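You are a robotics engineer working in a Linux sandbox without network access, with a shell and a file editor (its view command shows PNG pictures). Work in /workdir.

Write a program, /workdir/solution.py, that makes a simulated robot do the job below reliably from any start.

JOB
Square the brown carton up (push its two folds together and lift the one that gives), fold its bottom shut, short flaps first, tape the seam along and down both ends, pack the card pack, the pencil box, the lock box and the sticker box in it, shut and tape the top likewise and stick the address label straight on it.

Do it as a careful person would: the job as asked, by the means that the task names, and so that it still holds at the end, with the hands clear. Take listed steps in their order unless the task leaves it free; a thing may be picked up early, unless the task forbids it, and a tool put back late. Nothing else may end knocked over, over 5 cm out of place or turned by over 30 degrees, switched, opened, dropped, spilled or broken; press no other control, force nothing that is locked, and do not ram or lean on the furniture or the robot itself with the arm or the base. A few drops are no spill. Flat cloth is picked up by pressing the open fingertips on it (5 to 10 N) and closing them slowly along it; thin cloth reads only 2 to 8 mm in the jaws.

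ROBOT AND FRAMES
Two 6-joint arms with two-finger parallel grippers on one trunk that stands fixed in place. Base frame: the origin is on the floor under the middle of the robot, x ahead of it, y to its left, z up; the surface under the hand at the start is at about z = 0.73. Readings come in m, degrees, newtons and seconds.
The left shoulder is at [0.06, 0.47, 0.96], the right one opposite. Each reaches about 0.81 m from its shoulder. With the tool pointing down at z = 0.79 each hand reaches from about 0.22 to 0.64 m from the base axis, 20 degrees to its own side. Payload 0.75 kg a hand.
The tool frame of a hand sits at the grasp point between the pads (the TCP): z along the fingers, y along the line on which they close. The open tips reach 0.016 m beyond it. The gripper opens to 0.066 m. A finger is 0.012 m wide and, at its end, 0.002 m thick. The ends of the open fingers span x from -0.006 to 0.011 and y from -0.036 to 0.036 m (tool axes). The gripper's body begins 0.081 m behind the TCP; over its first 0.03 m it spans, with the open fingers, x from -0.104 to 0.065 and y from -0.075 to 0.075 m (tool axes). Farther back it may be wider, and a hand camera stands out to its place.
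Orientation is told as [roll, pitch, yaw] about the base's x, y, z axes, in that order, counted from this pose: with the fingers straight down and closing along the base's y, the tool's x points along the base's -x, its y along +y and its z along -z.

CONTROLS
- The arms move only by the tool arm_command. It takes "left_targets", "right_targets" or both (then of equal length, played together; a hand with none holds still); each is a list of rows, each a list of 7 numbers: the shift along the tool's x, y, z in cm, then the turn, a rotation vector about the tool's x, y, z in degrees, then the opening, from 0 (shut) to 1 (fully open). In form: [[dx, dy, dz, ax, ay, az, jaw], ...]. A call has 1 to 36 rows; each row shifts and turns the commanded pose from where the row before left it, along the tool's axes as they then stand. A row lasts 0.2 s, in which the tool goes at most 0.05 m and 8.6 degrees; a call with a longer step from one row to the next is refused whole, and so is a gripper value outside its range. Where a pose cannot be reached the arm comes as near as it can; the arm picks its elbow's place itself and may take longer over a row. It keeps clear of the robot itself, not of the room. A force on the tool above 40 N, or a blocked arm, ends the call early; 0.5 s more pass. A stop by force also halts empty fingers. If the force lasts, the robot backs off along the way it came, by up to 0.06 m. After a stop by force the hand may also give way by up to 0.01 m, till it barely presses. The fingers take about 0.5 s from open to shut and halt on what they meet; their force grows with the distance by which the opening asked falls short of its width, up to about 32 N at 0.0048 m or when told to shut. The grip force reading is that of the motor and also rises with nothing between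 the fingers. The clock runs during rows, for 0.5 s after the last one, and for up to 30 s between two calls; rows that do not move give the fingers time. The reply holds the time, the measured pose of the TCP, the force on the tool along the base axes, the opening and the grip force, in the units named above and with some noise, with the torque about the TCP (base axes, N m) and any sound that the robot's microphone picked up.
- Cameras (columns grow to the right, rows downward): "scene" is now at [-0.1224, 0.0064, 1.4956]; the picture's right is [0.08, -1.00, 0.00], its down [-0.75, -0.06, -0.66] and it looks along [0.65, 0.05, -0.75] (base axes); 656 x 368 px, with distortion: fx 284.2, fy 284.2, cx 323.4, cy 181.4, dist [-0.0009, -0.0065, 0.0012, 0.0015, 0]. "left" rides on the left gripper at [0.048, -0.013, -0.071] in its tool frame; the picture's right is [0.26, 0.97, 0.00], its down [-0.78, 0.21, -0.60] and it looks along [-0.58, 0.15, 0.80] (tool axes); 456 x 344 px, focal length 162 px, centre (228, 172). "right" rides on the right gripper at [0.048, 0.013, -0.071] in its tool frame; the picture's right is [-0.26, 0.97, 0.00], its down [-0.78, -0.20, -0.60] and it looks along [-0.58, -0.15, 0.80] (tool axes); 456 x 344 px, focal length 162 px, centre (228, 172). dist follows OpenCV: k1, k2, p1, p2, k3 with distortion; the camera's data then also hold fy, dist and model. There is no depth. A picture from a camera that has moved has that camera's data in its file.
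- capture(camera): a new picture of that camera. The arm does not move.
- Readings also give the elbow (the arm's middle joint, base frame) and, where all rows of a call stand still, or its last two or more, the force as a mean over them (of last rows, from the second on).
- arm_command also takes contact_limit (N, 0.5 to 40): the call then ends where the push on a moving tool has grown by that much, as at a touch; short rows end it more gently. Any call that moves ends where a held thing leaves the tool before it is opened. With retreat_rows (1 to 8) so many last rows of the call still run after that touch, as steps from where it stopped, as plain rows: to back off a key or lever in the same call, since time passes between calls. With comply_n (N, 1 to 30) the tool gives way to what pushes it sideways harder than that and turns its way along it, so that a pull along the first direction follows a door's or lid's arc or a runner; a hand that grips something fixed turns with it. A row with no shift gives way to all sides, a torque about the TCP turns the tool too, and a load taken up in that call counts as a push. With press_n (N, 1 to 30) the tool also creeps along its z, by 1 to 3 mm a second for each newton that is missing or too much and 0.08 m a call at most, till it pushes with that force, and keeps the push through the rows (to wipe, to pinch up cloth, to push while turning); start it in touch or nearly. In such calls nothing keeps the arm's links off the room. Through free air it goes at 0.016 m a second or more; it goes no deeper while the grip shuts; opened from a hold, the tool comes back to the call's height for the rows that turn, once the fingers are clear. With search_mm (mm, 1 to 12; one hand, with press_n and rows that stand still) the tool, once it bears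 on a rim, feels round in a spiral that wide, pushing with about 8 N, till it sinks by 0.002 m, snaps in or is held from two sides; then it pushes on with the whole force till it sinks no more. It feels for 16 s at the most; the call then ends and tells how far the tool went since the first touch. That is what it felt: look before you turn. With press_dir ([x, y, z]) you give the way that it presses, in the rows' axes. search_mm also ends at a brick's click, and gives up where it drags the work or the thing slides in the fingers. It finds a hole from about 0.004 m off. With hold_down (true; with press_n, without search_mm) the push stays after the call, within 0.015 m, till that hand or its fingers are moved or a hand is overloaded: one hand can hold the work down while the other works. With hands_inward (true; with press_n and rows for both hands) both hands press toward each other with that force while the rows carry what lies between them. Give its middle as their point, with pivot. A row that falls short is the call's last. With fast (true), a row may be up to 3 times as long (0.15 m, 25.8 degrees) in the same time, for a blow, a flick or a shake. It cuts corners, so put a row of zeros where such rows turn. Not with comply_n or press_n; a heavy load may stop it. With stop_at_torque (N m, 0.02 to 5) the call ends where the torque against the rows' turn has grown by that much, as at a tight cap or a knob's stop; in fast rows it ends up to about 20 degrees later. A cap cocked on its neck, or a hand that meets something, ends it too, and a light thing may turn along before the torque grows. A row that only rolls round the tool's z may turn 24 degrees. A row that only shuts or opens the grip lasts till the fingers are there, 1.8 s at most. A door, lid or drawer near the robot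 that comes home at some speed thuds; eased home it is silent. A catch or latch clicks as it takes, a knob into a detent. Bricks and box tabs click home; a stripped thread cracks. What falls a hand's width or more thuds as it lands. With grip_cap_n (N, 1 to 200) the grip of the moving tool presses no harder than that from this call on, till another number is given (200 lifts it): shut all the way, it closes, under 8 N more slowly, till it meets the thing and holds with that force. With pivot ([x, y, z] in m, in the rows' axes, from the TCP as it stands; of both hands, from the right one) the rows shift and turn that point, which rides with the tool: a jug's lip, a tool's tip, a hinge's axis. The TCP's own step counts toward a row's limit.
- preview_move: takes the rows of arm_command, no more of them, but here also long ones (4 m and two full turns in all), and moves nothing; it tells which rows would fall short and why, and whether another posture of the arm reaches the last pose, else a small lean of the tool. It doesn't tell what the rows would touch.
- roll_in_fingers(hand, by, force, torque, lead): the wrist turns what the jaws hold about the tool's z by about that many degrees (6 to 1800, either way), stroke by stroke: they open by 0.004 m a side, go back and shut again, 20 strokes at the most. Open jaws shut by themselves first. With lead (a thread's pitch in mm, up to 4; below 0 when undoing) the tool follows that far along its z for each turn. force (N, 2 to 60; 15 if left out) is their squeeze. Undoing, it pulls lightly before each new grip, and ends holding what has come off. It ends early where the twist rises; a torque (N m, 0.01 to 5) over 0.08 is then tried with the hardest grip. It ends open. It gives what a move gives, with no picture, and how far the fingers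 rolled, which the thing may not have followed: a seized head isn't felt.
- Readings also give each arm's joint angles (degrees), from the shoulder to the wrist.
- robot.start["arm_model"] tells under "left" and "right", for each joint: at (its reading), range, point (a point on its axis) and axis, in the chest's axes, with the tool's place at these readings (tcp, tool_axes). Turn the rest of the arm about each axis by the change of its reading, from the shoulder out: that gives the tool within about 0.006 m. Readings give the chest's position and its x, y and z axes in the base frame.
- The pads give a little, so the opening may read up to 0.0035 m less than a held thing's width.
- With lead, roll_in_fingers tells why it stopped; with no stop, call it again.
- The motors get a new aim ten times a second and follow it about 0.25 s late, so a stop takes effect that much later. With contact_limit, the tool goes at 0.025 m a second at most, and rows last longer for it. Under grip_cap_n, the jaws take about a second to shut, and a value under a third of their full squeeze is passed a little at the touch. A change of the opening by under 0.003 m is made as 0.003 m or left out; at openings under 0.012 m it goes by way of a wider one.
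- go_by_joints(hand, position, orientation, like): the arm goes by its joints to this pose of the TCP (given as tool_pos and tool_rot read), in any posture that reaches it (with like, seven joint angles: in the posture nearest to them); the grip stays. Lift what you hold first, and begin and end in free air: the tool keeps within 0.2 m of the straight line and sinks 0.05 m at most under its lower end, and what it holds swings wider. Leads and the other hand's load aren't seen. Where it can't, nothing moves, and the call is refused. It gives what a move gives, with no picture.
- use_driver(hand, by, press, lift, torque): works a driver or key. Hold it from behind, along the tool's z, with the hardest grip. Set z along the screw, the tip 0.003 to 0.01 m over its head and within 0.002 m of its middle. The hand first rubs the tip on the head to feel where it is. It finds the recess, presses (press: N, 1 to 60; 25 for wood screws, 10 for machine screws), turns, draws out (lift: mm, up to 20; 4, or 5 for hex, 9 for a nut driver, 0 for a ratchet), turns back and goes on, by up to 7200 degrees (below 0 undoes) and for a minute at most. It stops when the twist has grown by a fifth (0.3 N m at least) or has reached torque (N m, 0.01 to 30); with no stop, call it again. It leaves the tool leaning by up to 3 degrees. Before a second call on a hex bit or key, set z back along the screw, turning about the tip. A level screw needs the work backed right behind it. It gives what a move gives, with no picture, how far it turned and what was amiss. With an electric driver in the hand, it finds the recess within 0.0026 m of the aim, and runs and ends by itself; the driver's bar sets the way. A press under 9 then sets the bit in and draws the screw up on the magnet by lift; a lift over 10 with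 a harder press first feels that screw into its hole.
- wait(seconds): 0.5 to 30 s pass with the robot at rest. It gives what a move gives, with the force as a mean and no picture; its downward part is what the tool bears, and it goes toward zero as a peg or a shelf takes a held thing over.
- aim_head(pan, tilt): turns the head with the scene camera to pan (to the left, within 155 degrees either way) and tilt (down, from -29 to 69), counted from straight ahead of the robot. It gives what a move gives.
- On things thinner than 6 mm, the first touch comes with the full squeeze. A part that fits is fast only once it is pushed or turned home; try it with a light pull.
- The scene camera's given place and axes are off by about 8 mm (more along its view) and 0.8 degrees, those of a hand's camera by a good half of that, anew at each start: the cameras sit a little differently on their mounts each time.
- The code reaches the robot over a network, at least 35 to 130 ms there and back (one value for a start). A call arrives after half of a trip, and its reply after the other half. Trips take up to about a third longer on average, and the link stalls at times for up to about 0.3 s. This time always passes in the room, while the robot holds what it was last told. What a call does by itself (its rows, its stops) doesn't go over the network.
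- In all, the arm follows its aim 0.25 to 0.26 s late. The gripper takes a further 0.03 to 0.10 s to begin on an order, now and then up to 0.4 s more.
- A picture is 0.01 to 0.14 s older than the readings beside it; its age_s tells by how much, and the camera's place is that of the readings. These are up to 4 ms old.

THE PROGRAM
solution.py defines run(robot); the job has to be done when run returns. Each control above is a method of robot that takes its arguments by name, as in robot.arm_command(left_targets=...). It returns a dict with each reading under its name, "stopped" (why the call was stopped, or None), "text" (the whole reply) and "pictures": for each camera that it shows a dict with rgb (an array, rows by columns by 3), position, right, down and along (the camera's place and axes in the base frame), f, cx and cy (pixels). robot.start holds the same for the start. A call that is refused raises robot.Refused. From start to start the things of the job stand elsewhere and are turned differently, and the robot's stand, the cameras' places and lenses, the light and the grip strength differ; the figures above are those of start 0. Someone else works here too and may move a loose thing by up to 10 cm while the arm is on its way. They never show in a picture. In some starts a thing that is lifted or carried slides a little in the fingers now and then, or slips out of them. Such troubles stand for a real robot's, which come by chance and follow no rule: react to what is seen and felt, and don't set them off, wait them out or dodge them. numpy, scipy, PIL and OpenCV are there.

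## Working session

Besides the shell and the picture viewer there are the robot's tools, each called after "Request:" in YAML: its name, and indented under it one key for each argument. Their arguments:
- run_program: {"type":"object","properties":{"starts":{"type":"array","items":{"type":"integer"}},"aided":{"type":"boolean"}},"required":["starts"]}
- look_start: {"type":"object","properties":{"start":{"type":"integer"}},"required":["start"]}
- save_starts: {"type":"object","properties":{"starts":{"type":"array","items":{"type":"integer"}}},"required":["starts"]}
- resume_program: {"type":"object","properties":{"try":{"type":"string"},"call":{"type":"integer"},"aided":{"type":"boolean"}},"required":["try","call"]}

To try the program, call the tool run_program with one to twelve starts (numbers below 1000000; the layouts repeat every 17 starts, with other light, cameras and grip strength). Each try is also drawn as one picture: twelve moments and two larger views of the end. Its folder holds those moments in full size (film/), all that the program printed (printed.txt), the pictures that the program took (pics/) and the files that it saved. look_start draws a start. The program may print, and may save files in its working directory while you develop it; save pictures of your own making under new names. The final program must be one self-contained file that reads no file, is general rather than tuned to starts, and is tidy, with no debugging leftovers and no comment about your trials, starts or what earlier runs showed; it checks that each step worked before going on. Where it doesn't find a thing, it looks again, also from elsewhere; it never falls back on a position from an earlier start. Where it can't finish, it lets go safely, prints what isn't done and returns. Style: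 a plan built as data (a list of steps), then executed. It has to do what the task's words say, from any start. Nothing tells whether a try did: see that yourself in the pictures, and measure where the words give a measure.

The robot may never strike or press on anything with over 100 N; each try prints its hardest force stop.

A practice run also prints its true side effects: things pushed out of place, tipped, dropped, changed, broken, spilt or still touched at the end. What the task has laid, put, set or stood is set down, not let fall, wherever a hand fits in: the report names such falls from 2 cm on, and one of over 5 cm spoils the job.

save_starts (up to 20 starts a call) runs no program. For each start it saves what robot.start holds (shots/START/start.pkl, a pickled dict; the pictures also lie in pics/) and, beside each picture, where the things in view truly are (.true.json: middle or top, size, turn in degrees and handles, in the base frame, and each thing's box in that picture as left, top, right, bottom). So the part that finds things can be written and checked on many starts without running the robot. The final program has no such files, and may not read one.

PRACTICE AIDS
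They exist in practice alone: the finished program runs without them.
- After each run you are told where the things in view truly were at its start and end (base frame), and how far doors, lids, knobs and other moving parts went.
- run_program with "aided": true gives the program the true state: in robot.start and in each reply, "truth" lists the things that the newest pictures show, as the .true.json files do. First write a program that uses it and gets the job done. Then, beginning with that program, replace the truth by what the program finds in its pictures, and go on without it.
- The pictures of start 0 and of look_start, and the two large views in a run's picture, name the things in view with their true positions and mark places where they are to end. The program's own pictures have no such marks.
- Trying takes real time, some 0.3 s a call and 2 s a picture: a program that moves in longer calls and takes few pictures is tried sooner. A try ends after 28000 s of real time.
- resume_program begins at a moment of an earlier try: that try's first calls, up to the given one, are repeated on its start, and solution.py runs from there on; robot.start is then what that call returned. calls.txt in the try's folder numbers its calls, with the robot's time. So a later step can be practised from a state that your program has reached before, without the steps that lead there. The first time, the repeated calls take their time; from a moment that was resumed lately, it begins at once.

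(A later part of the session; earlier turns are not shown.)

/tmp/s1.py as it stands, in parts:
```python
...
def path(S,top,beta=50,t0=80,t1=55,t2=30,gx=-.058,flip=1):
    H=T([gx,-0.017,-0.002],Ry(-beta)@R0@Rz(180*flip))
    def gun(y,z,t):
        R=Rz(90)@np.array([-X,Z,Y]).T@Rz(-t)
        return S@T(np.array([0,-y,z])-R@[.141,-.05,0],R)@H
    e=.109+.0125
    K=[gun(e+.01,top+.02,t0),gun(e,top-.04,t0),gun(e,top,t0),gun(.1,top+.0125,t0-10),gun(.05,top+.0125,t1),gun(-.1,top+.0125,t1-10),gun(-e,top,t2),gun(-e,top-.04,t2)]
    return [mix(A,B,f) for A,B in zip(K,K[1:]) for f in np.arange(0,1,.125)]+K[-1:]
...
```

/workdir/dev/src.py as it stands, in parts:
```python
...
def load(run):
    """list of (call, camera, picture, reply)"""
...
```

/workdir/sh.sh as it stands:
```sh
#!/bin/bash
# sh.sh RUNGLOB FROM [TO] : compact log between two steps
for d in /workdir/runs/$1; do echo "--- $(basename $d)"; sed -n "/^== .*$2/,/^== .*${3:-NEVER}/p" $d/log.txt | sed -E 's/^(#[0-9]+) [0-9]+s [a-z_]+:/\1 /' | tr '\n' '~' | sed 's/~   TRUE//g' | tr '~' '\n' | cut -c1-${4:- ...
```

```bash
cd /workdir && cat src/76_tape.py
```

```text
# ---------------------------------------------------------------- taping

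GUN_WEIGHT, GUN_MIDDLE = 4.0, np.array([0.03, -0.01, 0])
ROLLING_FORCE, HARDEST_ROLLING, END_WALL = 5.8, 8.5, HALF_LONG + BOARD
Face = namedtuple("Face", "normal level along raises play")  # raises: the handle's angle along the face; play: how far the jaws may give
FAR_WALL = Face(-Y, END_WALL, Z, ((0, 0.04), (81, 77)), 0.001)
TOP = Face(Z, LID, Y, ((-0.1, 0.03, 0.1), (56, 52, 40)), 0.002)
NEAR_WALL = Face(Y, END_WALL, Z, ((-0.01, 0.04), (36, 31)), 0.0026)
SEAM, TAIL = np.linspace(-0.099, 0.099, 12), LID - np.array([0.013, 0.035, 0.056])


def hold_gun(job, hold):
    job.gun_hold = hold
    job.hands.load["right"] = Load(GUN_WEIGHT, app(inv(hold), GUN_MIDDLE), app(inv(hold), GUN_POINTS))


def lying_grip(hands, place):
    """The grip on the lying gun that keeps the wrist farthest from its stops."""
    grips = {roll: raised(place, GUN_HEIGHT) @ gun_grip(roll) for roll in (0, 3, -3, 6, -6)}
    spare = lambda grip: min(8, *(hands.spare("right", raised(grip, up)) for up in (0, 0.04, 0.08)))
    return grips[max(grips, key=lambda roll: spare(grips[roll]) - 0.3 * abs(roll))]


def take_gun(job):
    hands = job.hands
    if hands.load["right"].weight:
        return
    for _ in range(5):
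        spot = job.spots["gun"] if "gun" in job.spots else job.look_for("gun", "right")
        hands.travel({"right": raised(lying_grip(hands, on_table(spot)), 0.075)}, {"right": 1})
        place = job.sight("right", "gun")
        grip = lying_grip(hands, place)
        if (apart(hands.aim["right"], raised(grip, 0.075)) > (0.022, 12)).any():
            continue
        hands.move({"right": raised(grip, 0.045)}, step=0.02)
        hands.settle("right")
        hands.move({"right": grip}, step=0.012)
        hands.grip({"right": 0})
        if abs(hands.gap("right") - HANDLE[1][1]) < 0.003:
            hold_gun(job, GUN_HANGING)
            job.gun_home = place if job.gun_home is None else job.gun_home
            job.note("gun", None)
            with suppress(Slipped):
                return hands.move({"right": raised(grip, 0.08)}, step=0.012)
        hands.grip({"right": 1})
        hands.move({"right": raised(grip, 0.075)}, step=0.02)
    raise Trouble("the tape gun would not be gripped")


def put_gun_back(job):
    hands = job.hands
    take_gun(job)
    grip = lying_grip(hands, job.gun_home)
    hands.travel({"right": raised(grip, 0.1)})
    hands.settle("right", within=0.003)
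    hands.move({"right": raised(grip, 0.012)}, step=0.012)
    hands.load["right"] = NO_LOAD
    hands.move({"right": pressing("right", grip, -2 * Z)}, step=0.005)
    hands.grip({"right": 1})
    hands.move({"right": raised(grip, 0.075)}, step=0.02)
    job.note("gun", spot_of(job.gun_home))
    job.sight("right", "gun")


def see_gun_in_hand(job):
    hands = job.hands
    views = [hands.view(name) for name in ("right", "scene")]
    hold = lambda values: nudged(job.gun_hold, values)
    fit = Fit(views, lambda values: roll_shape(hands.at("right") @ inv(hold(values))), np.zeros(6), [0.005, 0.001, 0.005, 1, 8, 1])
    if fit.score < 0.35 or not -0.003 < hands.gap("right") - HANDLE[1][1] < 0.012:
        raise Trouble("the tape gun does not sit in the hand as it should")
    hold_gun(job, hold(fit.values))


class Roller:
    """Rolls the gun over the carton with a steady force, which the wrist's moment tells."""

    def __init__(self, job):
        self.hands, self.place, self.seat = job.hands, place_of(job.carton), job.gun_hold
        self.gap, self.face, self.steer = job.hands.gap("right"), FAR_WALL, np.zeros(3)
        self.touches = []  # how far off its face the roller has seemed to be while it pressed on

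    def allow(self, by):
        """For this arm the carton lies that much farther along the seam than it is seen."""
        self.place = self.place @ T(by * Y)

    def moment(self):
        arm = self.hands.at("right")[:3, :3] @ self.hands.load["right"].middle
        return (self.hands.moment("right") - np.cross(arm, -GUN_WEIGHT * Z)) @ self.place[:3, 0]

    def hold(self):
        """Under load the handle turns between the fingers, and prises them apart."""
        turn = np.interp(self.hands.gap("right") - self.gap, (0, 0.0012, 0.0035, 0.006), (0, 7, 13.5, 19))
        return T(self.seat[:3, 3], rotm(Ry(-24) @ Z * turn * (1 if self.face is NEAR_WALL else -1)) @ self.seat[:3, :3])

    def middle(self):
        return app(inv(self.place) @ self.hands.at("right") @ inv(self.hold()), ROLLER)

    def force(self):
        return self.moment() / np.cross(self.middle() - app(inv(self.place), self.hands.at("right")[:3, 3]), self.face.normal)[0]

    def off(self):
        return self.middle() @ self.face.normal - self.face.level - ROLLER_RADIUS

    def pose(self, face, station, off, more=0.0):
        """The hand's pose with the roller this far off a face and the handle raised so much more than usual."""
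        x, y, z = (face.level + ROLLER_RADIUS + off) * face.normal + station * face.along + self.steer
        return gun_at(self.place, y, z, np.interp(station, *face.raises) + more, x) @ self.hold()

    def press(self, station, force):
        face = self.face
        push, roller = -force * self.place[:3, :3] @ face.normal, app(inv(self.hold()), ROLLER)
        pose = self.pose(face, station, np.clip(self.off(), -0.014, 0.02))
        self.hands.move({"right": pressing("right", pose, push, roller)}, step=0.008, turn=4)
        miss = (station * face.along - self.middle()) * (1 - np.abs(face.normal))
        self.steer = np.clip(self.steer + 0.4 * miss, -0.01, 0.01)

    def roll(self, face, stations):
        """Presses on at each station until tape is heard to come off the roll, or it is as hard as the carton and the jaws bear."""
        self.face, self.steer, asked = face, self.steer * X, 4.0
        for station in stations:
            since = len(self.hands.heard)
            for _ in range(8):
                self.press(station, asked)
                felt, ripped = self.force(), "rip" in self.hands.heard[since:]
                strain = self.hands.gap("right") - self.gap - face.play
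                most = np.interp(strain, (-0.0005, 0, 0.0006, 0.0016), (1, 0, 0, -1.5))
                asked = np.clip(asked + np.clip(0.6 * ((ROLLING_FORCE if ripped else HARDEST_ROLLING) - felt), -2, most), 3, 11)
                self.touches += [self.off()] * bool(felt > 3.5 or ripped)
                if face is TOP and station > 0.07 and felt < 2.5 and self.off() < -0.0075:
                    self.allow(self.middle()[1] - END_WALL - 0.006)  # it has run over the edge
                    break
                if self.off() < (-0.016 if face is TOP else -0.026):
                    raise Trouble("the carton has given way under the roller")
                if ripped or (felt > HARDEST_ROLLING - 1 or strain > 0) and abs(self.middle() @ face.along - station) < 0.007:
                    break
        self.steer = self.steer * X


def brace(job, x, y, face):
    """The left hand holds the carton down, and against the roller's push on this face."""
    place = place_of(job.carton)
    job.hands.move({"left": pressing("left", holding(place, x, y), 2.5 * place[:3, :3] @ face.normal - 16 * Z)}, step=0.01)


def tape(job):
    hands = job.hands
    take_gun(job)
    if not job.held_shut:
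        hands.travel({"left": holding(place_of(job.carton), -0.018, 0.04, 0.03)}, {"left": AJAR})
    hands.travel({"right": raised(Roller(job).pose(FAR_WALL, TAIL[1], 0.025), 0.08)})
    see_gun_in_hand(job)
    if not job.see_carton(shift=0.006, flaps=1):
        job.find_carton()
    if not job.held_shut or apart(hands.at("left"), holding(place_of(job.carton), -0.018, 0.04))[0] > 0.018:
        hold_down(job, -0.018, 0.04)
    job.held_shut = True
    roller = Roller(job)
    hands.move({"right": [raised(roller.pose(FAR_WALL, TAIL[1], 0.025), 0.08), roller.pose(FAR_WALL, TAIL[1], 0.012)]}, step=0.02)
    hands.settle("right", within=0.003)
    brace(job, -0.018, 0.04, FAR_WALL)
    roller.roll(FAR_WALL, TAIL[[1, 2, 1, 0]])
    hands.move({"right": [roller.pose(FAR_WALL, TAIL[0], 0.012), roller.pose(FAR_WALL, LID + 0.03, 0.01)]}, step=0.01, turn=4)
    brace(job, -0.018, 0.04, TOP)
    see_gun_in_hand(job)
    job.see_carton(shift=0.004, flaps=1)
    early, roller = np.clip(np.mean(roller.touches[:2] or [0.0]), -0.004, 0.011), Roller(job)
    roller.allow(-early - 0.001)
    hands.move({"right": roller.pose(TOP, SEAM[0], 0.008)}, step=0.01, turn=4)
    roller.roll(TOP, SEAM[:5])
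    hold_down(job, 0.052, 0.06)
    roller.allow(0.002)
    roller.roll(TOP, SEAM[5:])
    hands.move({"right": [roller.pose(TOP, END_WALL, 0.005), roller.pose(NEAR_WALL, LID + 0.016, 0.008), roller.pose(NEAR_WALL, TAIL[0], 0.01)]}, step=0.01, turn=4)
    hold_down(job, 0.0, 0.04)
    brace(job, 0.0, 0.04, NEAR_WALL)
    roller.roll(NEAR_WALL, TAIL)
    hands.move({"right": [roller.pose(NEAR_WALL, TAIL[1], 0.025, 10), roller.pose(NEAR_WALL, LID + 0.08, 0.03, 25)]}, step=0.012)
    job.held_shut, job.taped, job.maybe = False, True, []
    hands.move({"left": holding(place_of(job.carton), 0.01, 0.04, 0.06)})
    hands.rest("left")


def bare_spots(views, place, face, stations):
    """How many places along a face are seen, and in no picture redder or glossier than the card beside them."""
    middles = face.level * face.normal + np.outer(stations, face.along)
    points = app(place, middles[:, None] + np.outer((-0.046, -0.012, 0.012, 0.046), X))
    seen, taped = np.zeros((2, len(stations)), bool)
    for view in views:
        if unit(app(inv(place), view.place[:3, 3]) - middles.mean(0)) @ face.normal > 0.25:
            pixels = view.pixels(points)
            free = view.sample(view.free, pixels) > 0.9
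            shown = free[:, 1:3].all(1) & free[:, ::3].any(1)
            tones, beside = view.sample(view.tones, pixels), free[:, ::3, None] + 1e-6
            lighter, redder, _ = (tones[:, 1:3].mean(1) - (tones[:, ::3] * beside).sum(1) / beside.sum(1)).T
            seen, taped = seen | shown, taped | shown & (redder + lighter.clip(0) > 0.1)
    return int((seen & ~taped).sum())


def check_tape(job):
    hands, place = job.hands, place_of(job.carton)
    hands.look_at("right", app(place, [0, -END_WALL, TAIL[1]]), -place[:3, 1])
    views = [hands.view(name) for name in ("scene", *SIDE)]
    if not job.fit_carton(views, flaps=0.5):
        raise Trouble("the carton is not where it was")
    tail = LID - np.array([0.012, 0.03, 0.048])
    bare = [bare_spots(views, place_of(job.carton), *strip) for strip in ((FAR_WALL, tail), (TOP, 0.96 * SEAM), (NEAR_WALL, tail))]
    hands.rest("right")
    if any(bare):
        raise Trouble(f"the strip has bare places (far end, seam, near end: {bare})")
```

```bash
cd /workdir && ./sh.sh '135_start91' 'take the tape gun' NEVER 190 | head -70
```

```text
--- 135_start91
== 151 [8] take the tape gun
#152 travel r 437,-634,829 e -2,-1,-3 F -4,3,2 g 65.6 | 
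#154 move r 440,-633,802 e -2,-2,-0 F -4,2,2 g 65.6 | 
#155 settle r 443,-631,801 e 1,0,-1 F -4,3,2 g 65.6 | 
#156 move r 443,-630,755 e 1,1,-2 F -4,1,3 g 65.6 | 
#157 grip r 445,-632,755 e 3,-0,-2 F -2,0,2 g 21.8 | 
#158 move r 444,-629,835 e 2,3,-2 F -1,0,-8 g 21.8 |   BBF=90 FBF=87 FTF=6 LBF=90 LW=87 |roller -318,-483,-91 t 23 gz -10,55 H -41,-14,26 3,-53,-2 M -0.06
   OWN at 369,-103,58 skew -2 flaps 90,90,90,90
== 159 [9] tape the bottom
#161 travel r 494,-179,1133 e -1,-1,-1 F 1,1,-0 g 21.8 | 
#165 move r 482,-178,1055 e 1,-2,-2 F 7,3,-2 g 21.8 | 
#166 move l 340,-82,914 e 12,-12,50 F 2,-1,26 g 3.5 | 
#167 F14 ask 4.0 f 2.4 g 21.8 est 1,-120,11  
#168 F14 ask 5.0 f 2.1 g 21.8 est 2,-109,12  
Trouble in the step 'tape the bottom': what the right hand carried has slipped out of its fingers at trouble BBF=89 FBF=86 FTF=6 LBF=90 LW=87
#171 move r 446,-150,1062 e -1,-1,-1 F 1,0,1 g 25.9 | 
#172 move r 434,-166,1106 e 1,-1,-10 F -0,-0,-4 g 25.9 | 
#173 travel r 343,-362,990 e -3,-1,-3 F 4,2,1 g 25.9 |  recovered BBF=87 FBF=84 FTF=6 LBF=90 LW=87
   OWN at 370,-103,59 skew -2 flaps 90,90,90,90 0.122 False
== 175 [9] tape the bottom
#178 travel r 344,-362,992 e -3,-2,-2 F 2,2,-0 g 25.9 | 
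#181 travel r 421,-230,885 e -2,-1,-4 F -8,-3,-0 g 25.9 | 
#184 travel r 287,-153,984 e 0,-0,-1 F 2,6,1 g 25.9 | 
#188 travel r 463,-272,899 e -0,-0,-1 F -6,-1,1 g 25.9 | 
Trouble in the step 'tape the bottom': the gun is nowhere to be seen at trouble BBF=84 FBF=83 LBF=90 LW=87 RBF=90 at 376,-105,851 yaw 60
#192 move r 464,-272,899 e 1,0,0 F -3,-1,1 g 25.9 | 
#193 move r 470,-290,951 e 1,-0,-3 F -2,0,-4 g 25.9 | 
#194 travel r 347,-361,995 e -0,-0,2 F 4,1,2 g 25.9 |  recovered BBF=84 FBF=82 FTF=2 LBF=90 LW=87 RBF=90 at 376,-105,851 yaw 60
   OWN at 370,-103,59 skew -2 flaps 90,90,90,90 0.122 False
== 195 [9] tape the bottom
#198 travel r 346,-361,995 e -1,-1,1 F 5,2,1 g 25.9 | 
#201 travel r 423,-231,891 e 0,-2,1 F -6,-1,1 g 25.9 | 
#204 travel r 285,-150,984 e -1,2,-1 F 2,5,1 g 25.9 | 
#208 travel r 462,-273,900 e -2,-1,-0 F -7,0,1 g 25.9 | 
Trouble in the step 'tape the bottom': the gun is nowhere to be seen at trouble BBF=83 FBF=82 LBF=90 LW=87 RBF=90 at 376,-106,851 yaw 60
#212 move r 463,-273,899 e 1,-0,-0 F 2,2,0 g 25.9 | 
#213 move r 467,-293,951 e -2,-2,-3 F -1,0,-3 g 25.9 | 
#214 travel r 346,-362,994 e -0,-2,0 F 5,-0,1 g 25.9 |  recovered BBF=83 FBF=82 FTF=2 LBF=90 LW=87 RBF=90 at 376,-106,851 yaw 60
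   OWN at 370,-103,59 skew -2 flaps 90,90,90,90 0.122 False
== 215 [9] tape the bottom
#218 travel r 346,-362,994 e -1,-1,0 F 5,-0,1 g 25.9 | 
#221 travel r 422,-230,886 e -1,-1,-4 F -6,-1,1 g 25.9 | 
#224 travel r 286,-152,985 e -1,0,-0 F 2,5,1 g 25.9 | 
#228 travel r 462,-271,900 e -2,0,0 F -6,-0,0 g 25.9 | 
Trouble in the step 'tape the bottom': the gun is nowhere to be seen at trouble BBF=83 FBF=82 LBF=90 LW=87 RBF=90 at 376,-106,851 yaw 60
#232 move r 460,-271,898 e -2,0,-2 F 5,1,-1 g 25.9 | 
#233 move r 464,-290,949 e -2,-0,-3 F -0,0,-3 g 25.9 | 
#234 travel r 346,-361,996 e -1,0,2 F 5,1,0 g 25.9 |  recovered BBF=82 FBF=82 FTF=2 LBF=90 LW=87 RBF=90 at 376,-106,851 yaw 60
   OWN at 370,-103,59 skew -2 flaps 90,90,90,90 0.122 False
== 235 [9] tape the bottom
#238 travel r 345,-361,996 e -2,-0,2 F 4,2,1 g 25.9 | 
#241 travel r 422,-230,890 e -1,-1,1 F -6,-4,0 g 25.9 | 
#244 travel r 284,-152,987 e -3,0,2 F 3,6,1 g 25.9 | 
#248 travel r 461,-273,900 e -2,-1,1 F -7,-1,1 g 25.9 | 
Trouble in the step 'tape the bottom': the gun is nowhere to be seen
#251 move l 350,-93,975 e 8,-10,52 F -0,0,-4 g 26.6 | r 458,-274,897 e -4,-1,-3 F 6,1,-2 g 25.9 | 
#252 move l 363,-80,1088 e 10,6,51 F -1,-0,-3 g 26.6 | r 461,-294,949 e -2,-1,-3 F -1,0,-4 g 25.9 | 
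#253 travel l 348,359,1006 e 1,-1,13 F 5,-1,0 g 26.6 | 
#254 travel r 345,-362,995 e -2,-1,2 F 5,0,2 g 25.9 | 
Not done: tape the bottom; put the gun back; check the bottom's strip; keep the room free; turn the carton over; spread its long flaps; pack the card pack; pack the pencil box; pack the lock
real 599
```

View /workdir/runs/135_start91/film.png

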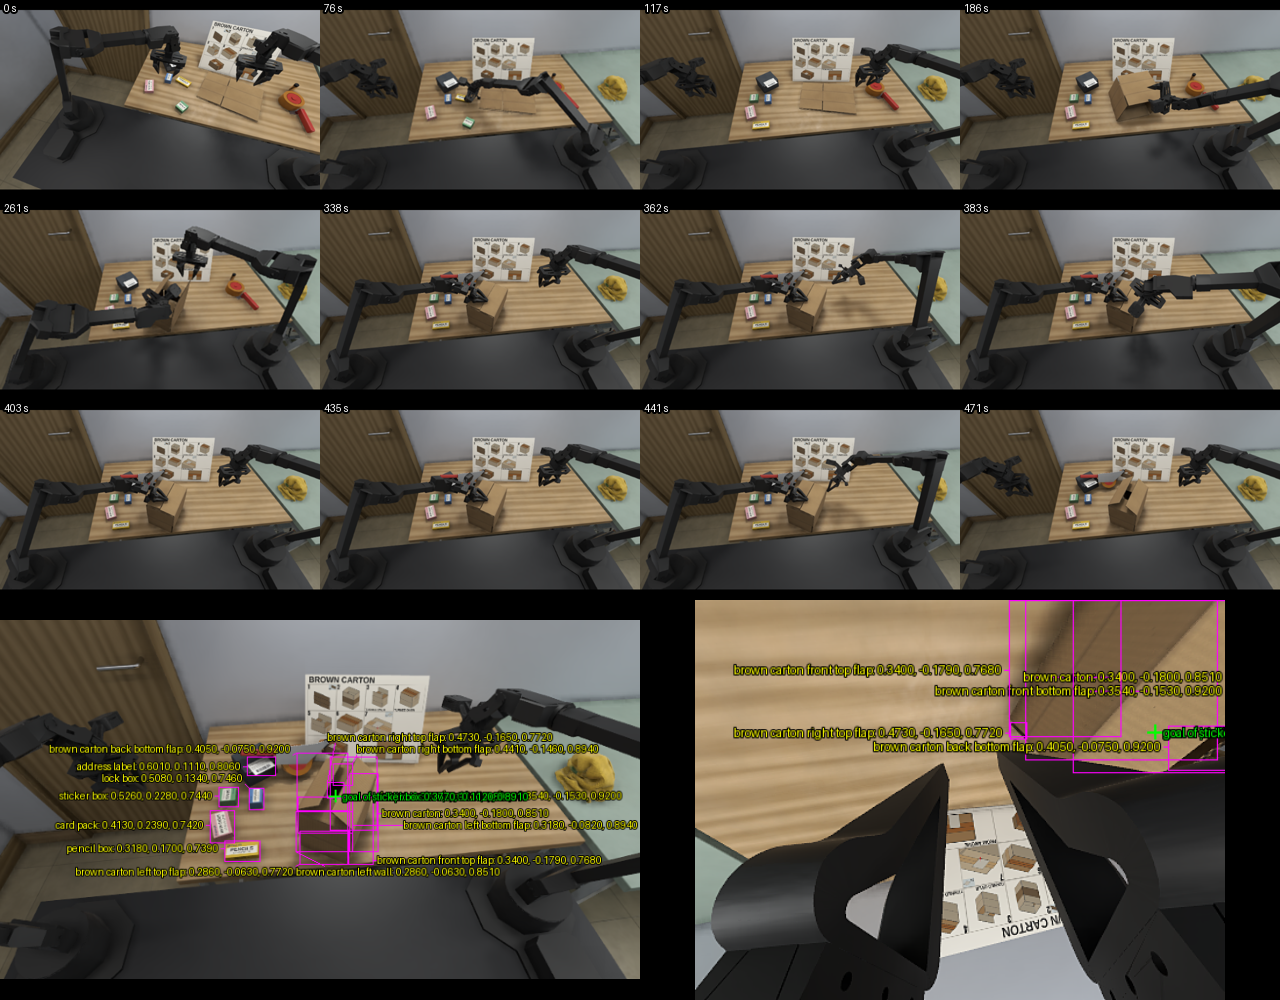

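```bash
cd /workdir && cat dev/src.py | head -60; python3 - <<'E'
import sys; sys.path.insert(0,'/workdir/dev')
from src import *
L=load('135_start91')
items=[i for i in (L['items'] if isinstance(L,dict) else L[0]) if i[0]!='joints']
for k in (167,168,169,170):
    n,a,r=items[k]; print(k,n,r.get('stopped'),{x:r.get(x) for x in ('t','right_finger_gap','right_grip_force','heard','right_ft_force')})
print(items[169][2]['text'][:900])
E
```

```text
import glob as _g
for _f in sorted(_g.glob('/workdir/src/*.py')): exec(compile(open(_f).read(),_f,'exec'))
import pickle,json,glob,os,sys,time
np.set_printoptions(precision=3,suppress=True,linewidth=190)
def read(r,h): return T(r[h+'_tool_pos'],Rotation.from_euler('xyz',r[h+'_tool_rot'],degrees=True).as_matrix()@DOWN)
from PIL import Image
def load(run):
    """list of (call, camera, picture, reply)"""
    d=glob.glob('/workdir/runs/'+run)[0]; out=[]; last={}; J={}
    for f in sorted(glob.glob(d+'/pics/*.json')): J[f]=json.load(open(f))
    used=set()
    for i,(n,k,r) in enumerate(x for x in pickle.load(open(d+"/log.pkl","rb")) if x[0]!='joints'):
        last=r={**last,**r}
        for c,p in r['pictures'].items():
            f=[x for x,j in J.items() if x not in used and x.endswith(c+'.json') and np.allclose(j['position'],p['position'],atol=1e-4) and abs(j.get('age_s',0)-p.get('age_s',0))<1e-4]
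            if f: used.add(f[0]); out.append((i,c,dict(p,rgb=np.array(Image.open(f[0].replace('.json','.png')).convert('RGB'))),r))
    return out
def draw(view,shape,place=None,s=2,crop=None,mask=False):
    im=view.rgb.copy()
    if mask: im[view.free<.5]=(im[view.free<.5]*.5+[0,0,90]).astype(np.uint8)
    im=cv2.resize(im,None,fx=s,fy=s,interpolation=cv2.INTER_CUBIC); P=Pieces(view,shape,place)
    if len(P.edge):
        P.nearest_edges()
        for e,f,t,h in zip(P.ends,P.found,P.trust,P.hidden[:,4]):
            a,b=((e+.5)*s-.5)*16; a,b=a*.75+b*.25,a*.25+b*.75
            cv2.line(im,tuple(a.astype(int)),tuple(b.astype(int)),(0,120,255) if h else (0,255,0) if t>.4 and abs(f)<1.5 else (255,0,0),1,cv2.LINE_AA,4)
    if crop: im=im[int(crop[1]*s):int(crop[3]*s),int(crop[0]*s):int(crop[2]*s)]
    return im
def sheet(ims,cols,name='a'):
    h=max(i.shape[0] for i in ims); w=max(i.shape[1] for i in ims); ims=[np.pad(i,((0,h-i.shape[0]),(0,w-i.shape[1]),(0,0))) for i in ims]; ims+=[ims[0]*0]*(-len(ims)%cols)
    Image.fromarray(np.vstack([np.hstack(ims[i:i+cols]) for i in range(0,len(ims),cols)])).save(f'/workdir/v/{name}.png')
SURVEYS={int(d.split('start')[1])%17:os.path.basename(d) for d in sorted(glob.glob('/workdir/runs/071_*'))+sorted(glob.glob('/workdir/runs/07[23]_*'))}
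def truth_of(L):
    tr={}
    for i,c,p,r in L:
        for t in r.get('truth',[]): tr[t['name']]=t
    return tr
def true_spots(tr):
    o={n:np.array([*tr[n]['centre'][:2],tr[n]['yaw']]) for n in ITEMS}
    c=tr['brown carton inside']; o['flat']=np.array([*(np.array(c['top'])+Rz(c['yaw']+90)@[.04,0,0])[:2],c['yaw']+90])
    o['gun']=np.array([*tr['red tape gun']['centre'][:2],tr['red tape gun']['yaw']]); t=tr['label feeder']; o['feeder']=np.array([*t['centre'][:2],t['yaw']+90]); return o
def miss(n,a,b):
    d=np.array(a)-b; d[2]=wrap(d[2],90 if n=='sticker box' else 180 if n in ITEMS else 360); return d*[1000,1000,1]
import io
class Unpick(pickle.Unpickler):
    def persistent_load(s,n): return globals()[n]
def job_at(run,call=None):
    m=pickle.load(open(glob.glob('/workdir/runs/'+run)[0]+'/marks.pkl','rb')); return Unpick(io.BytesIO(m[call if call is not None else max(m)])).load()[0]
def views_of(run,job,calls=None):
    out=[]
    for i,c,p,r in load(run):
        if calls is None or i in calls:
            v=View(p,job.hands.camera(c,camera_place(p))); v.name,v.told,v.call,v.reply=c,camera_place(p),i,r; out.append(v)
    return outTraceback (most recent call last):
  File "<stdin>", line 4, in <module>
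TypeError: 'int' object is not subscriptable
```

View /workdir/runs/134_start85/film.png

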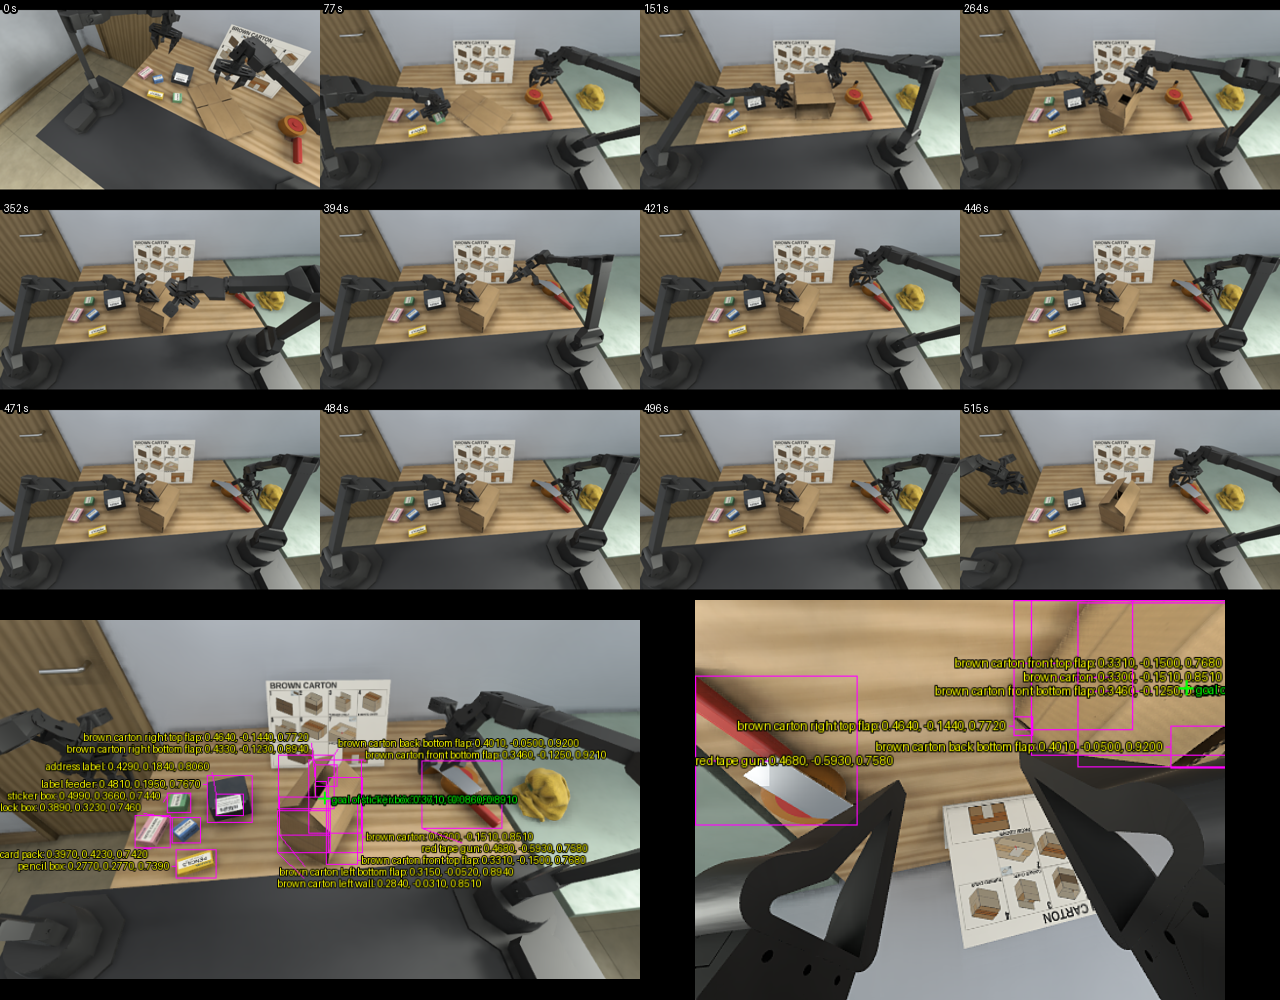

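```bash
cd /workdir && python3 - <<'E'
import pickle,glob
items=[i for i in pickle.load(open('runs/135_start91/log.pkl','rb')) if i[0]!='joints']
for k in (157,158,160,161,165,167,168,169,170):
    n,a,r=items[k]; print(k,n,r.get('stopped'),{x:r.get(x) for x in ('t','right_finger_gap','right_grip_force','heard','right_ft_force')})
print(items[169][2]['text'][:700])
# all slips over the runs
import os
for d in sorted(glob.glob('runs/1[0-3]*_start*')):
    if not os.path.exists(d+'/log.pkl'): continue
    try: it=[i for i in pickle.load(open(d+'/log.pkl','rb')) if i[0]!='joints']
    except Exception as e: continue
    for k,(n,a,r) in enumerate(it):
        if r.get('stopped') and 'held thing' in r['stopped'] and 'right' in r['stopped'].split(':')[0]:
            p=next(it[j][2] for j in range(k-1,-1,-1) if 'right_finger_gap' in it[j][2])
            if 0.0205<p['right_finger_gap']<0.026: print(d,k,r['t'],p['right_finger_gap'],r['right_tool_pos'],r.get('heard'))
E
sed -n 150,175p runs/134_start85/calls.txt; ls runs/134_start85/pics | tail -150 | head -60 | grep png | tr '\n' ' '
```

```text
157 arm_command None {'t': 310.0, 'right_finger_gap': 0.0218, 'right_grip_force': 32.9, 'heard': None, 'right_ft_force': [-1.9, 0.3, 2.2]}
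158 arm_command None {'t': 312.1, 'right_finger_gap': 0.0218, 'right_grip_force': 32.7, 'heard': None, 'right_ft_force': [-1.2, 0.1, -7.6]}
160 arm_command None {'t': 322.1, 'right_finger_gap': 0.0218, 'right_grip_force': 32.8, 'heard': None, 'right_ft_force': [-6.4, -1.1, -8.3]}
161 arm_command None {'t': 324.7, 'right_finger_gap': 0.0218, 'right_grip_force': 33.5, 'heard': None, 'right_ft_force': [1.3, 1.1, -0.3]}
165 arm_command None {'t': 327.3, 'right_finger_gap': 0.0218, 'right_grip_force': 33.3, 'heard': None, 'right_ft_force': [7.2, 2.6, -2.0]}
167 arm_command None {'t': 329.1, 'right_finger_gap': 0.0218, 'right_grip_force': 33.1, 'heard': None, 'right_ft_force': [1.6, -0.3, -5.1]}
168 arm_command None {'t': 330.3, 'right_finger_gap': 0.0218, 'right_grip_force': 33.1, 'heard': None, 'right_ft_force': [10.0, 2.4, -2.8]}
169 arm_command stopped in row 2 (right hand): the held thing left the tool; the commanded pose is now the measured one {'t': 332.1, 'right_finger_gap': 0.0, 'right_grip_force': 23.2, 'heard': 'thud', 'right_ft_force': [-1.2, -0.3, -0.6]}
170 capture None {'t': None, 'right_finger_gap': None, 'right_grip_force': None, 'heard': None, 'right_ft_force': None}
t: 332.1
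left_tool_pos: [0.3517, -0.0827, 0.926]
left_tool_rot: [-75.2, -4.6, -17.0]
left_ft_force: [-2.0, 4.5, 4.4]
left_moment: [0.32, 0.02, 0.02]
left_finger_gap: 0.0064
left_grip_force: 0.1
left_joint angles: [46.8, 43.4, 0.0, 78.8, 93.5, 56.1, -34.0]
left_elbow: [0.231, 0.2878, 1.1369]
right_tool_pos: [0.4482, -0.1533, 1.0615]
right_tool_rot: [-13.3, -40.2, 69.6]
right_ft_force: [-1.2, -0.3, -0.6]
right_moment: [0.06, -0.04, -0.05]
right_finger_gap: 0.0
right_grip_force: 23.2
right_joint angles: [35.5, 2.7, 0.0, 96.2, 14.2, 40.9, -36.6]
right_elbow: [0.12, -0.4269, 1.257]
right joints allow a turn about the tool's z of: [210.0, -140.0]
chest position: [-0.0002, 0.0001, 0.9599]
chest axe
runs/128_start69 414 721.1 0.0216 [0.4937, -0.5466, 0.9499] thud
runs/135_start91 169 332.1 0.0218 [0.4482, -0.1533, 1.0615] thud
150 320.9 s capture
151 330.2 s arm_command
152 331.4 s arm_command
153 331.5 s capture
154 331.6 s capture
155 334.1 s arm_command
156 335.7 s arm_command
157 340.4 s arm_command
158 340.4 s capture
159 340.6 s capture
160 342.7 s arm_command
161 342.7 s capture
162 342.9 s capture
163 346.6 s arm_command
164 346.6 s capture
165 346.8 s capture
166 352.2 s arm_command
167 352.3 s capture
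168 352.4 s capture
169 361.5 s arm_command
170 362.7 s arm_command
171 362.8 s capture
172 362.9 s capture
173 365.3 s arm_command
174 366.9 s arm_command
175 371.5 s arm_command
195_right.png 198_scene.png 199_right.png 203_scene.png 204_right.png 206_scene.png 207_right.png 209_scene.png 210_right.png 212_scene.png 213_right.png 216_scene.png 217_right.png 219_right.png 220_scene.png 221_right.png 223_scene.png 224_right.png 226_right.png 227_scene.png 228_right.png 230_scene.png 231_right.png 233_right.png 234_scene.png 235_right.png 237_scene.png 238_right.png 240_scene.png 241_right.png 
```

```bash
cd /workdir && cat src/40_things.py
```

```text
# ---------------------------------------------------------------- what the things look like

@dataclass
class Item:
    size: tuple  # length, width and height as it lies now
    colour: Colour

    def ways_to_lie(self):
        long, middle, short = sorted(self.size, reverse=True)
        return {(long, middle, short), (long, short, middle), (middle, short, long)}


ITEMS = {
    "card pack": Item((0.092, 0.056, 0.024), Colour(-4, 20, 0.18, 0.85)),
    "pencil box": Item((0.096, 0.046, 0.018), Colour(77, 14, 0.58)),
    "lock box": Item((0.062, 0.042, 0.032), Colour(219, 25, 0.25)),
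    "sticker box": Item((0.054, 0.054, 0.028), Colour(147, 22, 0.25)),
}
RED = Colour(5, 16, 0.95)
WHITE = Colour(0, 180, 0.0, 0.13, 0.25)
DARK = Colour(0, 180, 0.0, 0.2, -9.0, -0.3)
BROWN = Colour(47, 18, 0.22, 0.62)
FEEDER_SIZE, LABEL_SIZE, LABEL_HEIGHT, LABEL_AHEAD = (0.118, 0.12, 0.075), (0.06, 0.076), 0.076, 0.053
LEAFLET_SIZE = (0.19, 0.42, 0.28)
FLAT_SIZE, FLAT_MIDDLE = (0.244, 0.36, 0.013), T([0, -0.075, 0])
GUN_HEIGHT, ROLL, ROLL_RADIUS, HUB_RADIUS = 0.029, np.array([0.033, 0.007, 0]), 0.056, 0.038
HANDLE = T([-0.0905, -0.017, -0.015]), (0.125, 0.022, 0.03)
NO_FACES = np.zeros((0, 4, 3))


def plain(lines):
    return np.tile(lines, (1, 2, 1))


def outline(faces):
    return plain(np.stack([faces, np.roll(faces, -1, axis=1)], 2).reshape(-1, 2, 3))


def joined(shapes):
    return tuple(np.concatenate(part) for part in zip(*shapes))


def rectangle(place, size):
    return app(place, np.array([[1, 1, 0], [-1, 1, 0], [-1, -1, 0], [1, -1, 0]]) * [size[0] / 2, size[1] / 2, 0])


def box_shape(place, size):
    """Edges and faces of a box that stands on the origin of its place."""
    low, high = rectangle(place, size), rectangle(place @ T(size[2] * Z), size)
    after, before = [1, 2, 3, 0], [3, 0, 1, 2]
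    edges = [(low, low[after], low[before], high), (high, high[after], high[before], low), (low, high, low[after], low[before])]
    return np.vstack([np.stack(edge, 1) for edge in edges]), np.vstack([[high], np.stack([low, low[after], high[after], high], 1)])


def label_shape(place):
    return outline(np.array([rectangle(place, LABEL_SIZE)])), NO_FACES


def feeder_shape(place):
    """The feeder; its x leads away from the label that sticks out of it."""
    return np.zeros((0, 4, 3)), box_shape(place, FEEDER_SIZE)[1]


def flat_shape(place):
    """The flat carton; its place is under the middle of the lower long wall, y toward the left fold."""
    lines = [[[x, y0, z0], [x, y1, z1]] for x in (-0.121, -0.044, 0.044, 0.121)
             for y0, z0, y1, z1 in ((0.104, 0.008, -0.044, 0.012), (-0.046, 0.012, -0.254, 0.012))]
    lines += [[[x0, y, z], [x1, y, z]] for y, z in ((0.105, 0.006), (-0.045, 0.012), (-0.255, 0.010))
              for x0, x1 in ((-0.121, -0.046), (-0.044, 0.044), (0.046, 0.121))]
    return plain(app(place, lines)), NO_FACES


def roll_shape(place):
    """The upper side of the gun's roll; the gun's x leads from the handle to the roller, its z along the roll's axis."""
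    turns = np.radians(np.arange(0, 360, 24))
    circle = np.stack([np.cos(turns), np.sin(turns), 0 * turns], 1)
    return outline(app(place, [ROLL + circle * radius * 1.007 + 0.024 * Z for radius in (ROLL_RADIUS, HUB_RADIUS)])), NO_FACES


def gun_shape(place):
    return joined([roll_shape(place), box_shape(place @ HANDLE[0], HANDLE[1])])


def shape_of(name, spot):
    """A thing as it lies on the table."""
    place = on_table(spot)
    if name in ITEMS:
        return box_shape(place, ITEMS[name].size)
    return {"flat": flat_shape, "feeder": feeder_shape, "gun": lambda at: gun_shape(raised(at, GUN_HEIGHT))}[name](place)


# ---------------------------------------------------------------- finding the things anywhere on the table

def colour_map(views, colour, height):
    """Seen from above: the share of the views that show this colour there."""
    votes = sum(view.plan(view.painted(colour), height) for view in views)
    return (votes / np.maximum(sum(view.plan(view.free, height) for view in views), 1)).astype(np.float32)


def blur(image, width):
    return cv2.GaussianBlur(image, (0, 0), width / CELL)


def summits(merit, count):
    """The cells of the best few summits of a map."""
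    tops = np.argwhere(merit == cv2.dilate(merit, np.ones((15, 15))))
    return [tuple(cell) for cell in tops[np.argsort(-merit[tuple(tops.T)])[:count]]]


def square_grid(half, spacing):
    steps = np.arange(-round(half / spacing), round(half / spacing) + 1) * spacing
    return np.stack(np.meshgrid(steps, steps, 0, indexing="ij"), -1)[:, :, 0]


def matched(merit_on, width):
    """Spots in the order of their merit; merit_on gives it for a turned grid of points."""
    found = []
    for turn in np.arange(-width, width + 1, 5.0):
        points = app(on_table([0.45, -0.15, turn]), square_grid(0.66, CELL))
        merit = merit_on(points) * (np.abs(points[..., :2] - [0.45, -0.15]) < [0.27, 0.58]).all(-1)
        found += [(merit[cell], [*points[cell][:2], turn]) for cell in summits(merit, 3)]
    return [spot for _, spot in sorted(found, key=lambda pair: -pair[0])]


def pattern(lines=(), boxes=()):
    """A small map round its middle, of lines and of weighted rectangles."""
    image = np.zeros((141, 141), np.float32)
    cell = lambda point: (round(point[1] / CELL) + 70, round(point[0] / CELL) + 70)
    for start, end in lines:
        cv2.line(image, cell(start), cell(end), 1.0)
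    for start, end, weight in boxes:
        cv2.rectangle(image, cell(start), cell(end), weight, -1)
    return image


def flat_guesses(views):
    lines = flat_shape(T())[0][:, :2]
    lengthwise = np.abs(lines[:, 1, 1] - lines[:, 0, 1]) > 0.01
    strangers = [view.free * (1 - view.painted(BROWN)) for view in views]

    def merit_on(points):
        merit = 0
        for view, strange in zip(views, strangers):
            tones, free, strange = (view.plan(image, TABLE + 0.01, points) for image in (view.tones, view.free, strange))
            for axis, chosen in enumerate((lengthwise, ~lengthwise)):
                smooth = gaussian_filter1d(tones, 3, axis=1 - axis)
                step = (gaussian_filter1d(smooth, 0.9, axis=axis, order=1) ** 2).sum(2)
                energy = np.sqrt(step + (1.5 * gaussian_filter1d(smooth[..., 0], 0.9, axis=axis, order=2).clip(0)) ** 2)
                edges = cv2.erode(free, np.ones((7, 7))) * energy / (energy + 0.014)
                edges = maximum_filter1d(edges - gaussian_filter1d(edges, 5, axis=axis), 3, axis=axis)
                merit += cv2.filter2D(edges, -1, pattern(lines[chosen]), borderType=0)
            merit -= cv2.filter2D(strange, -1, pattern(boxes=[((-0.12, -0.25), (0.12, 0.1), 0.1)]), borderType=0)
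        return merit

    return matched(merit_on, 75)[:8]


def gun_guesses(views):
    red = pattern(boxes=[((-0.17, -0.05), (-0.02, 0.02), -0.5), ((-0.153, -0.03), (-0.028, -0.004), 2.0), ((0.0, -0.026), (0.066, 0.04), 1.0)])
    maps = [view.painted(RED) for view in views]
    return matched(lambda points: cv2.filter2D(sum(view.plan(image, TABLE + 0.046, points) for view, image in zip(views, maps)), -1, red), 180)[:2]


def silhouette(views, masks, point, size, turns):
    """The spot near the point at which a box covers most of the masks, and how well it is filled."""
    grid, best = square_grid(0.15, 0.002) + [*point, TABLE], (0, None, -np.inf)
    maps = [view.plan(mask, TABLE, grid) for view, mask in zip(views, masks)]
    for turn in turns:
        merit, area = 0, 0
        for view, seen in zip(views, maps):
            shadow = view.on_level(view.pixels(box_points(on_table([*point, turn]), size, 1)), TABLE)
            hull = cv2.convexHull(((shadow[:, 1::-1] - point[::-1]) / 0.002 + 75).clip(0, 150).round().astype(np.int32))
            stencil = cv2.fillConvexPoly(np.zeros((151, 151), np.float32), hull, 1.0)
            merit += cv2.filter2D(seen, -1, stencil, borderType=0)[55:96, 55:96]
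            area += (stencil * (seen != 0)).sum()
        cell = np.unravel_index(merit.argmax(), merit.shape)
        best = max(best, (merit[cell] / max(area, 0.3 * stencil.sum()), [*grid[55:96, 55:96][cell][:2], turn], merit[cell]), key=lambda found: found[-1])
    return np.array(best[1]), best[0]


def find_feeder(views):
    level = TABLE + LABEL_HEIGHT
    white, dark = (sum(view.plan(view.painted(colour), level) for view in views) / len(views) for colour in (WHITE, DARK))
    merit = blur(white, 0.02) * np.roll(blur(dark, 0.025), -16, axis=0) * (1 - 2.5 * blur(white, 0.07)).clip(0)
    masks = [2 * np.maximum(view.body, 1 - view.free) - 1 for view in views]
    spot, filled = silhouette(views, masks, GRID[summits(merit, 1)[0]][:2] + [LABEL_AHEAD - 0.005, 0], FEEDER_SIZE, range(-44, 45, 4))
    return spot if filled > 0.5 else None


def find_item(views, name):
    size, colour = ITEMS[name].size, ITEMS[name].colour
    share, white, wood = (colour_map(views, paint, TABLE + size[2] * 0.7) for paint in (colour, WHITE, BROWN))
    merit = (blur(share, 0.028) - 1.5 * blur(share, 0.08)) * (0.3 + blur(white, 0.02)) * (0.3 + blur(wood, 0.08))
    if merit.max() < 0.008:
        return None
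    others = lambda view: sum(view.painted(item.colour) for other, item in ITEMS.items() if other != name)
    masks = [view.free * (2 * view.body * (1 - others(view)) - 1) for view in views]
    spot, filled = silhouette(views, masks, GRID[summits(merit, 1)[0]][:2], size, range(0, 180, 5))
    return spot if filled > 0.4 else None


def spot_fit(views, name, guess, spread=(0.008, 0.008, 4)):
    return Fit(views, lambda spot: shape_of(name, spot), guess, spread)


def find(views, name, last=None):
    """The spot of a thing wherever these views show it, or None; where it last was is looked at too."""
    if name == "feeder":
        return find_feeder(views)
    if name in ITEMS:
        for some in [views] + [[view] for view in views if len(views) > 1]:
            spot = find_item(some, name)
            if spot is not None:
                return spot if len(views) == 1 else spot_fit(some, name, spot, (0.004, 0.004, 4)).values
        return None
    guesses = {"flat": flat_guesses, "gun": gun_guesses}[name](views) + ([] if last is None else [last])
    grainless = lambda spot: views[0].share(views[0].smooth, [rectangle(raised(on_table(spot) @ FLAT_MIDDLE, 0.01), FLAT_SIZE)])
    merit = lambda fit: fit.score ** 2 * np.sqrt(fit.seen) * (0.1 + grainless(fit.values) if name == "flat" else 1)
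    best = max((spot_fit(views, name, guess) for guess in guesses), key=merit)
    return best.values if best.score > 0.5 and best.seen > 12 else None


def largest_patch(mask):
    """The outline of the largest patch of a map, as points on the table."""
    contours = cv2.findContours(mask.astype(np.uint8), cv2.RETR_EXTERNAL, cv2.CHAIN_APPROX_NONE)[0]
    cells = max(contours, key=cv2.contourArea)[:, 0] if contours else np.zeros((0, 2), int)
    return GRID[cells[:, 1], cells[:, 0], :2]


def first_fall(light, shown):
    """The first column in which a map grows darker all along, and by how much."""
    fall = np.ma.median(np.ma.array(light[:, :-3] - light[:, 3:], mask=~(shown[:, :-3] & shown[:, 3:])), axis=0).filled(0)
    first = np.argmax(fall > min(0.2, 0.7 * fall.max()))
    return first + fall[first:first + 4].argmax() + 1, fall[first:first + 4].max()


def find_table(view):
    """The place of the near left corner of what the view shows of the table."""
    corners = []
    for turn in np.arange(-10, 10.1, 1.0):
        points = app(on_table([0.45, 0.25, turn]), square_grid(0.36, CELL))
        light, free = view.plan(view.tones, TABLE, points)[..., 0], view.plan(view.free, TABLE, points) > 0.9
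        left, sharpness = first_fall(light[50:130, 90:], free[50:130, 90:])
        strip = light[69::-1, 40:90 + left].T
        near, more = first_fall(strip, np.isfinite(strip))
        corners.append((sharpness + 0.3 * more - 0.01 * abs(turn), T(points[69 - near, 90 + left], Rz(turn))))
    return max(corners, key=lambda pair: pair[0])[1]


def find_leaflet(view):
    """The spot of the folded card that stands at the back, or None."""
    white = view.plan(view.painted(WHITE._replace(darkest=0.1)), TABLE) * (GRID[..., 1] > -0.6)
    rim = largest_patch(cv2.morphologyEx(white, cv2.MORPH_CLOSE, np.ones((7, 7))) > 0.5)
    if len(rim) < 120:
        return None
    turn = max(range(-25, 26), key=lambda turn: np.histogram(along := rim @ Rz(turn)[:2, 0], 1, along.min() + np.array([0, 0.012]))[0][0])
    local = rim @ Rz(turn)[:2, :2]
    foot = local[local[:, 0] < local[:, 0].min() + 0.015]
    return np.array([*Rz(turn)[:2, :2] @ [foot[:, 0].min() + LEAFLET_SIZE[0] / 2, foot[:, 1].max() - LEAFLET_SIZE[1] / 2], turn])


def boxes_of(name, spot):
    """Boxes that hold a thing on the table."""
    place = on_table(spot)
    if name == "gun":
        return [(place @ T(ROLL), (0.112, 0.066, 0.058)), (place @ T(ROLL), (0.066, 0.112, 0.058)), (place @ T(ROLL), (0.094, 0.094, 0.058)),
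                (place @ T([-0.09, -0.017, 0]), (0.127, 0.024, 0.046)), (place @ T([0.105, -0.04, 0]), (0.1, 0.046, 0.056))]
    if name == "feeder":
        return [(place, FEEDER_SIZE), (place @ T([-LABEL_AHEAD, 0, LABEL_HEIGHT - 0.003]), (*LABEL_SIZE, 0.004))]
    if name == "leaflet":
        return [(place, (*LEAFLET_SIZE[:2], 0.1)), (place, (0.12, LEAFLET_SIZE[1], 0.19)), (place, (0.06, *LEAFLET_SIZE[1:]))]
    return [(place @ FLAT_MIDDLE, FLAT_SIZE)] if name == "flat" else [(place, ITEMS[name].size)]
```

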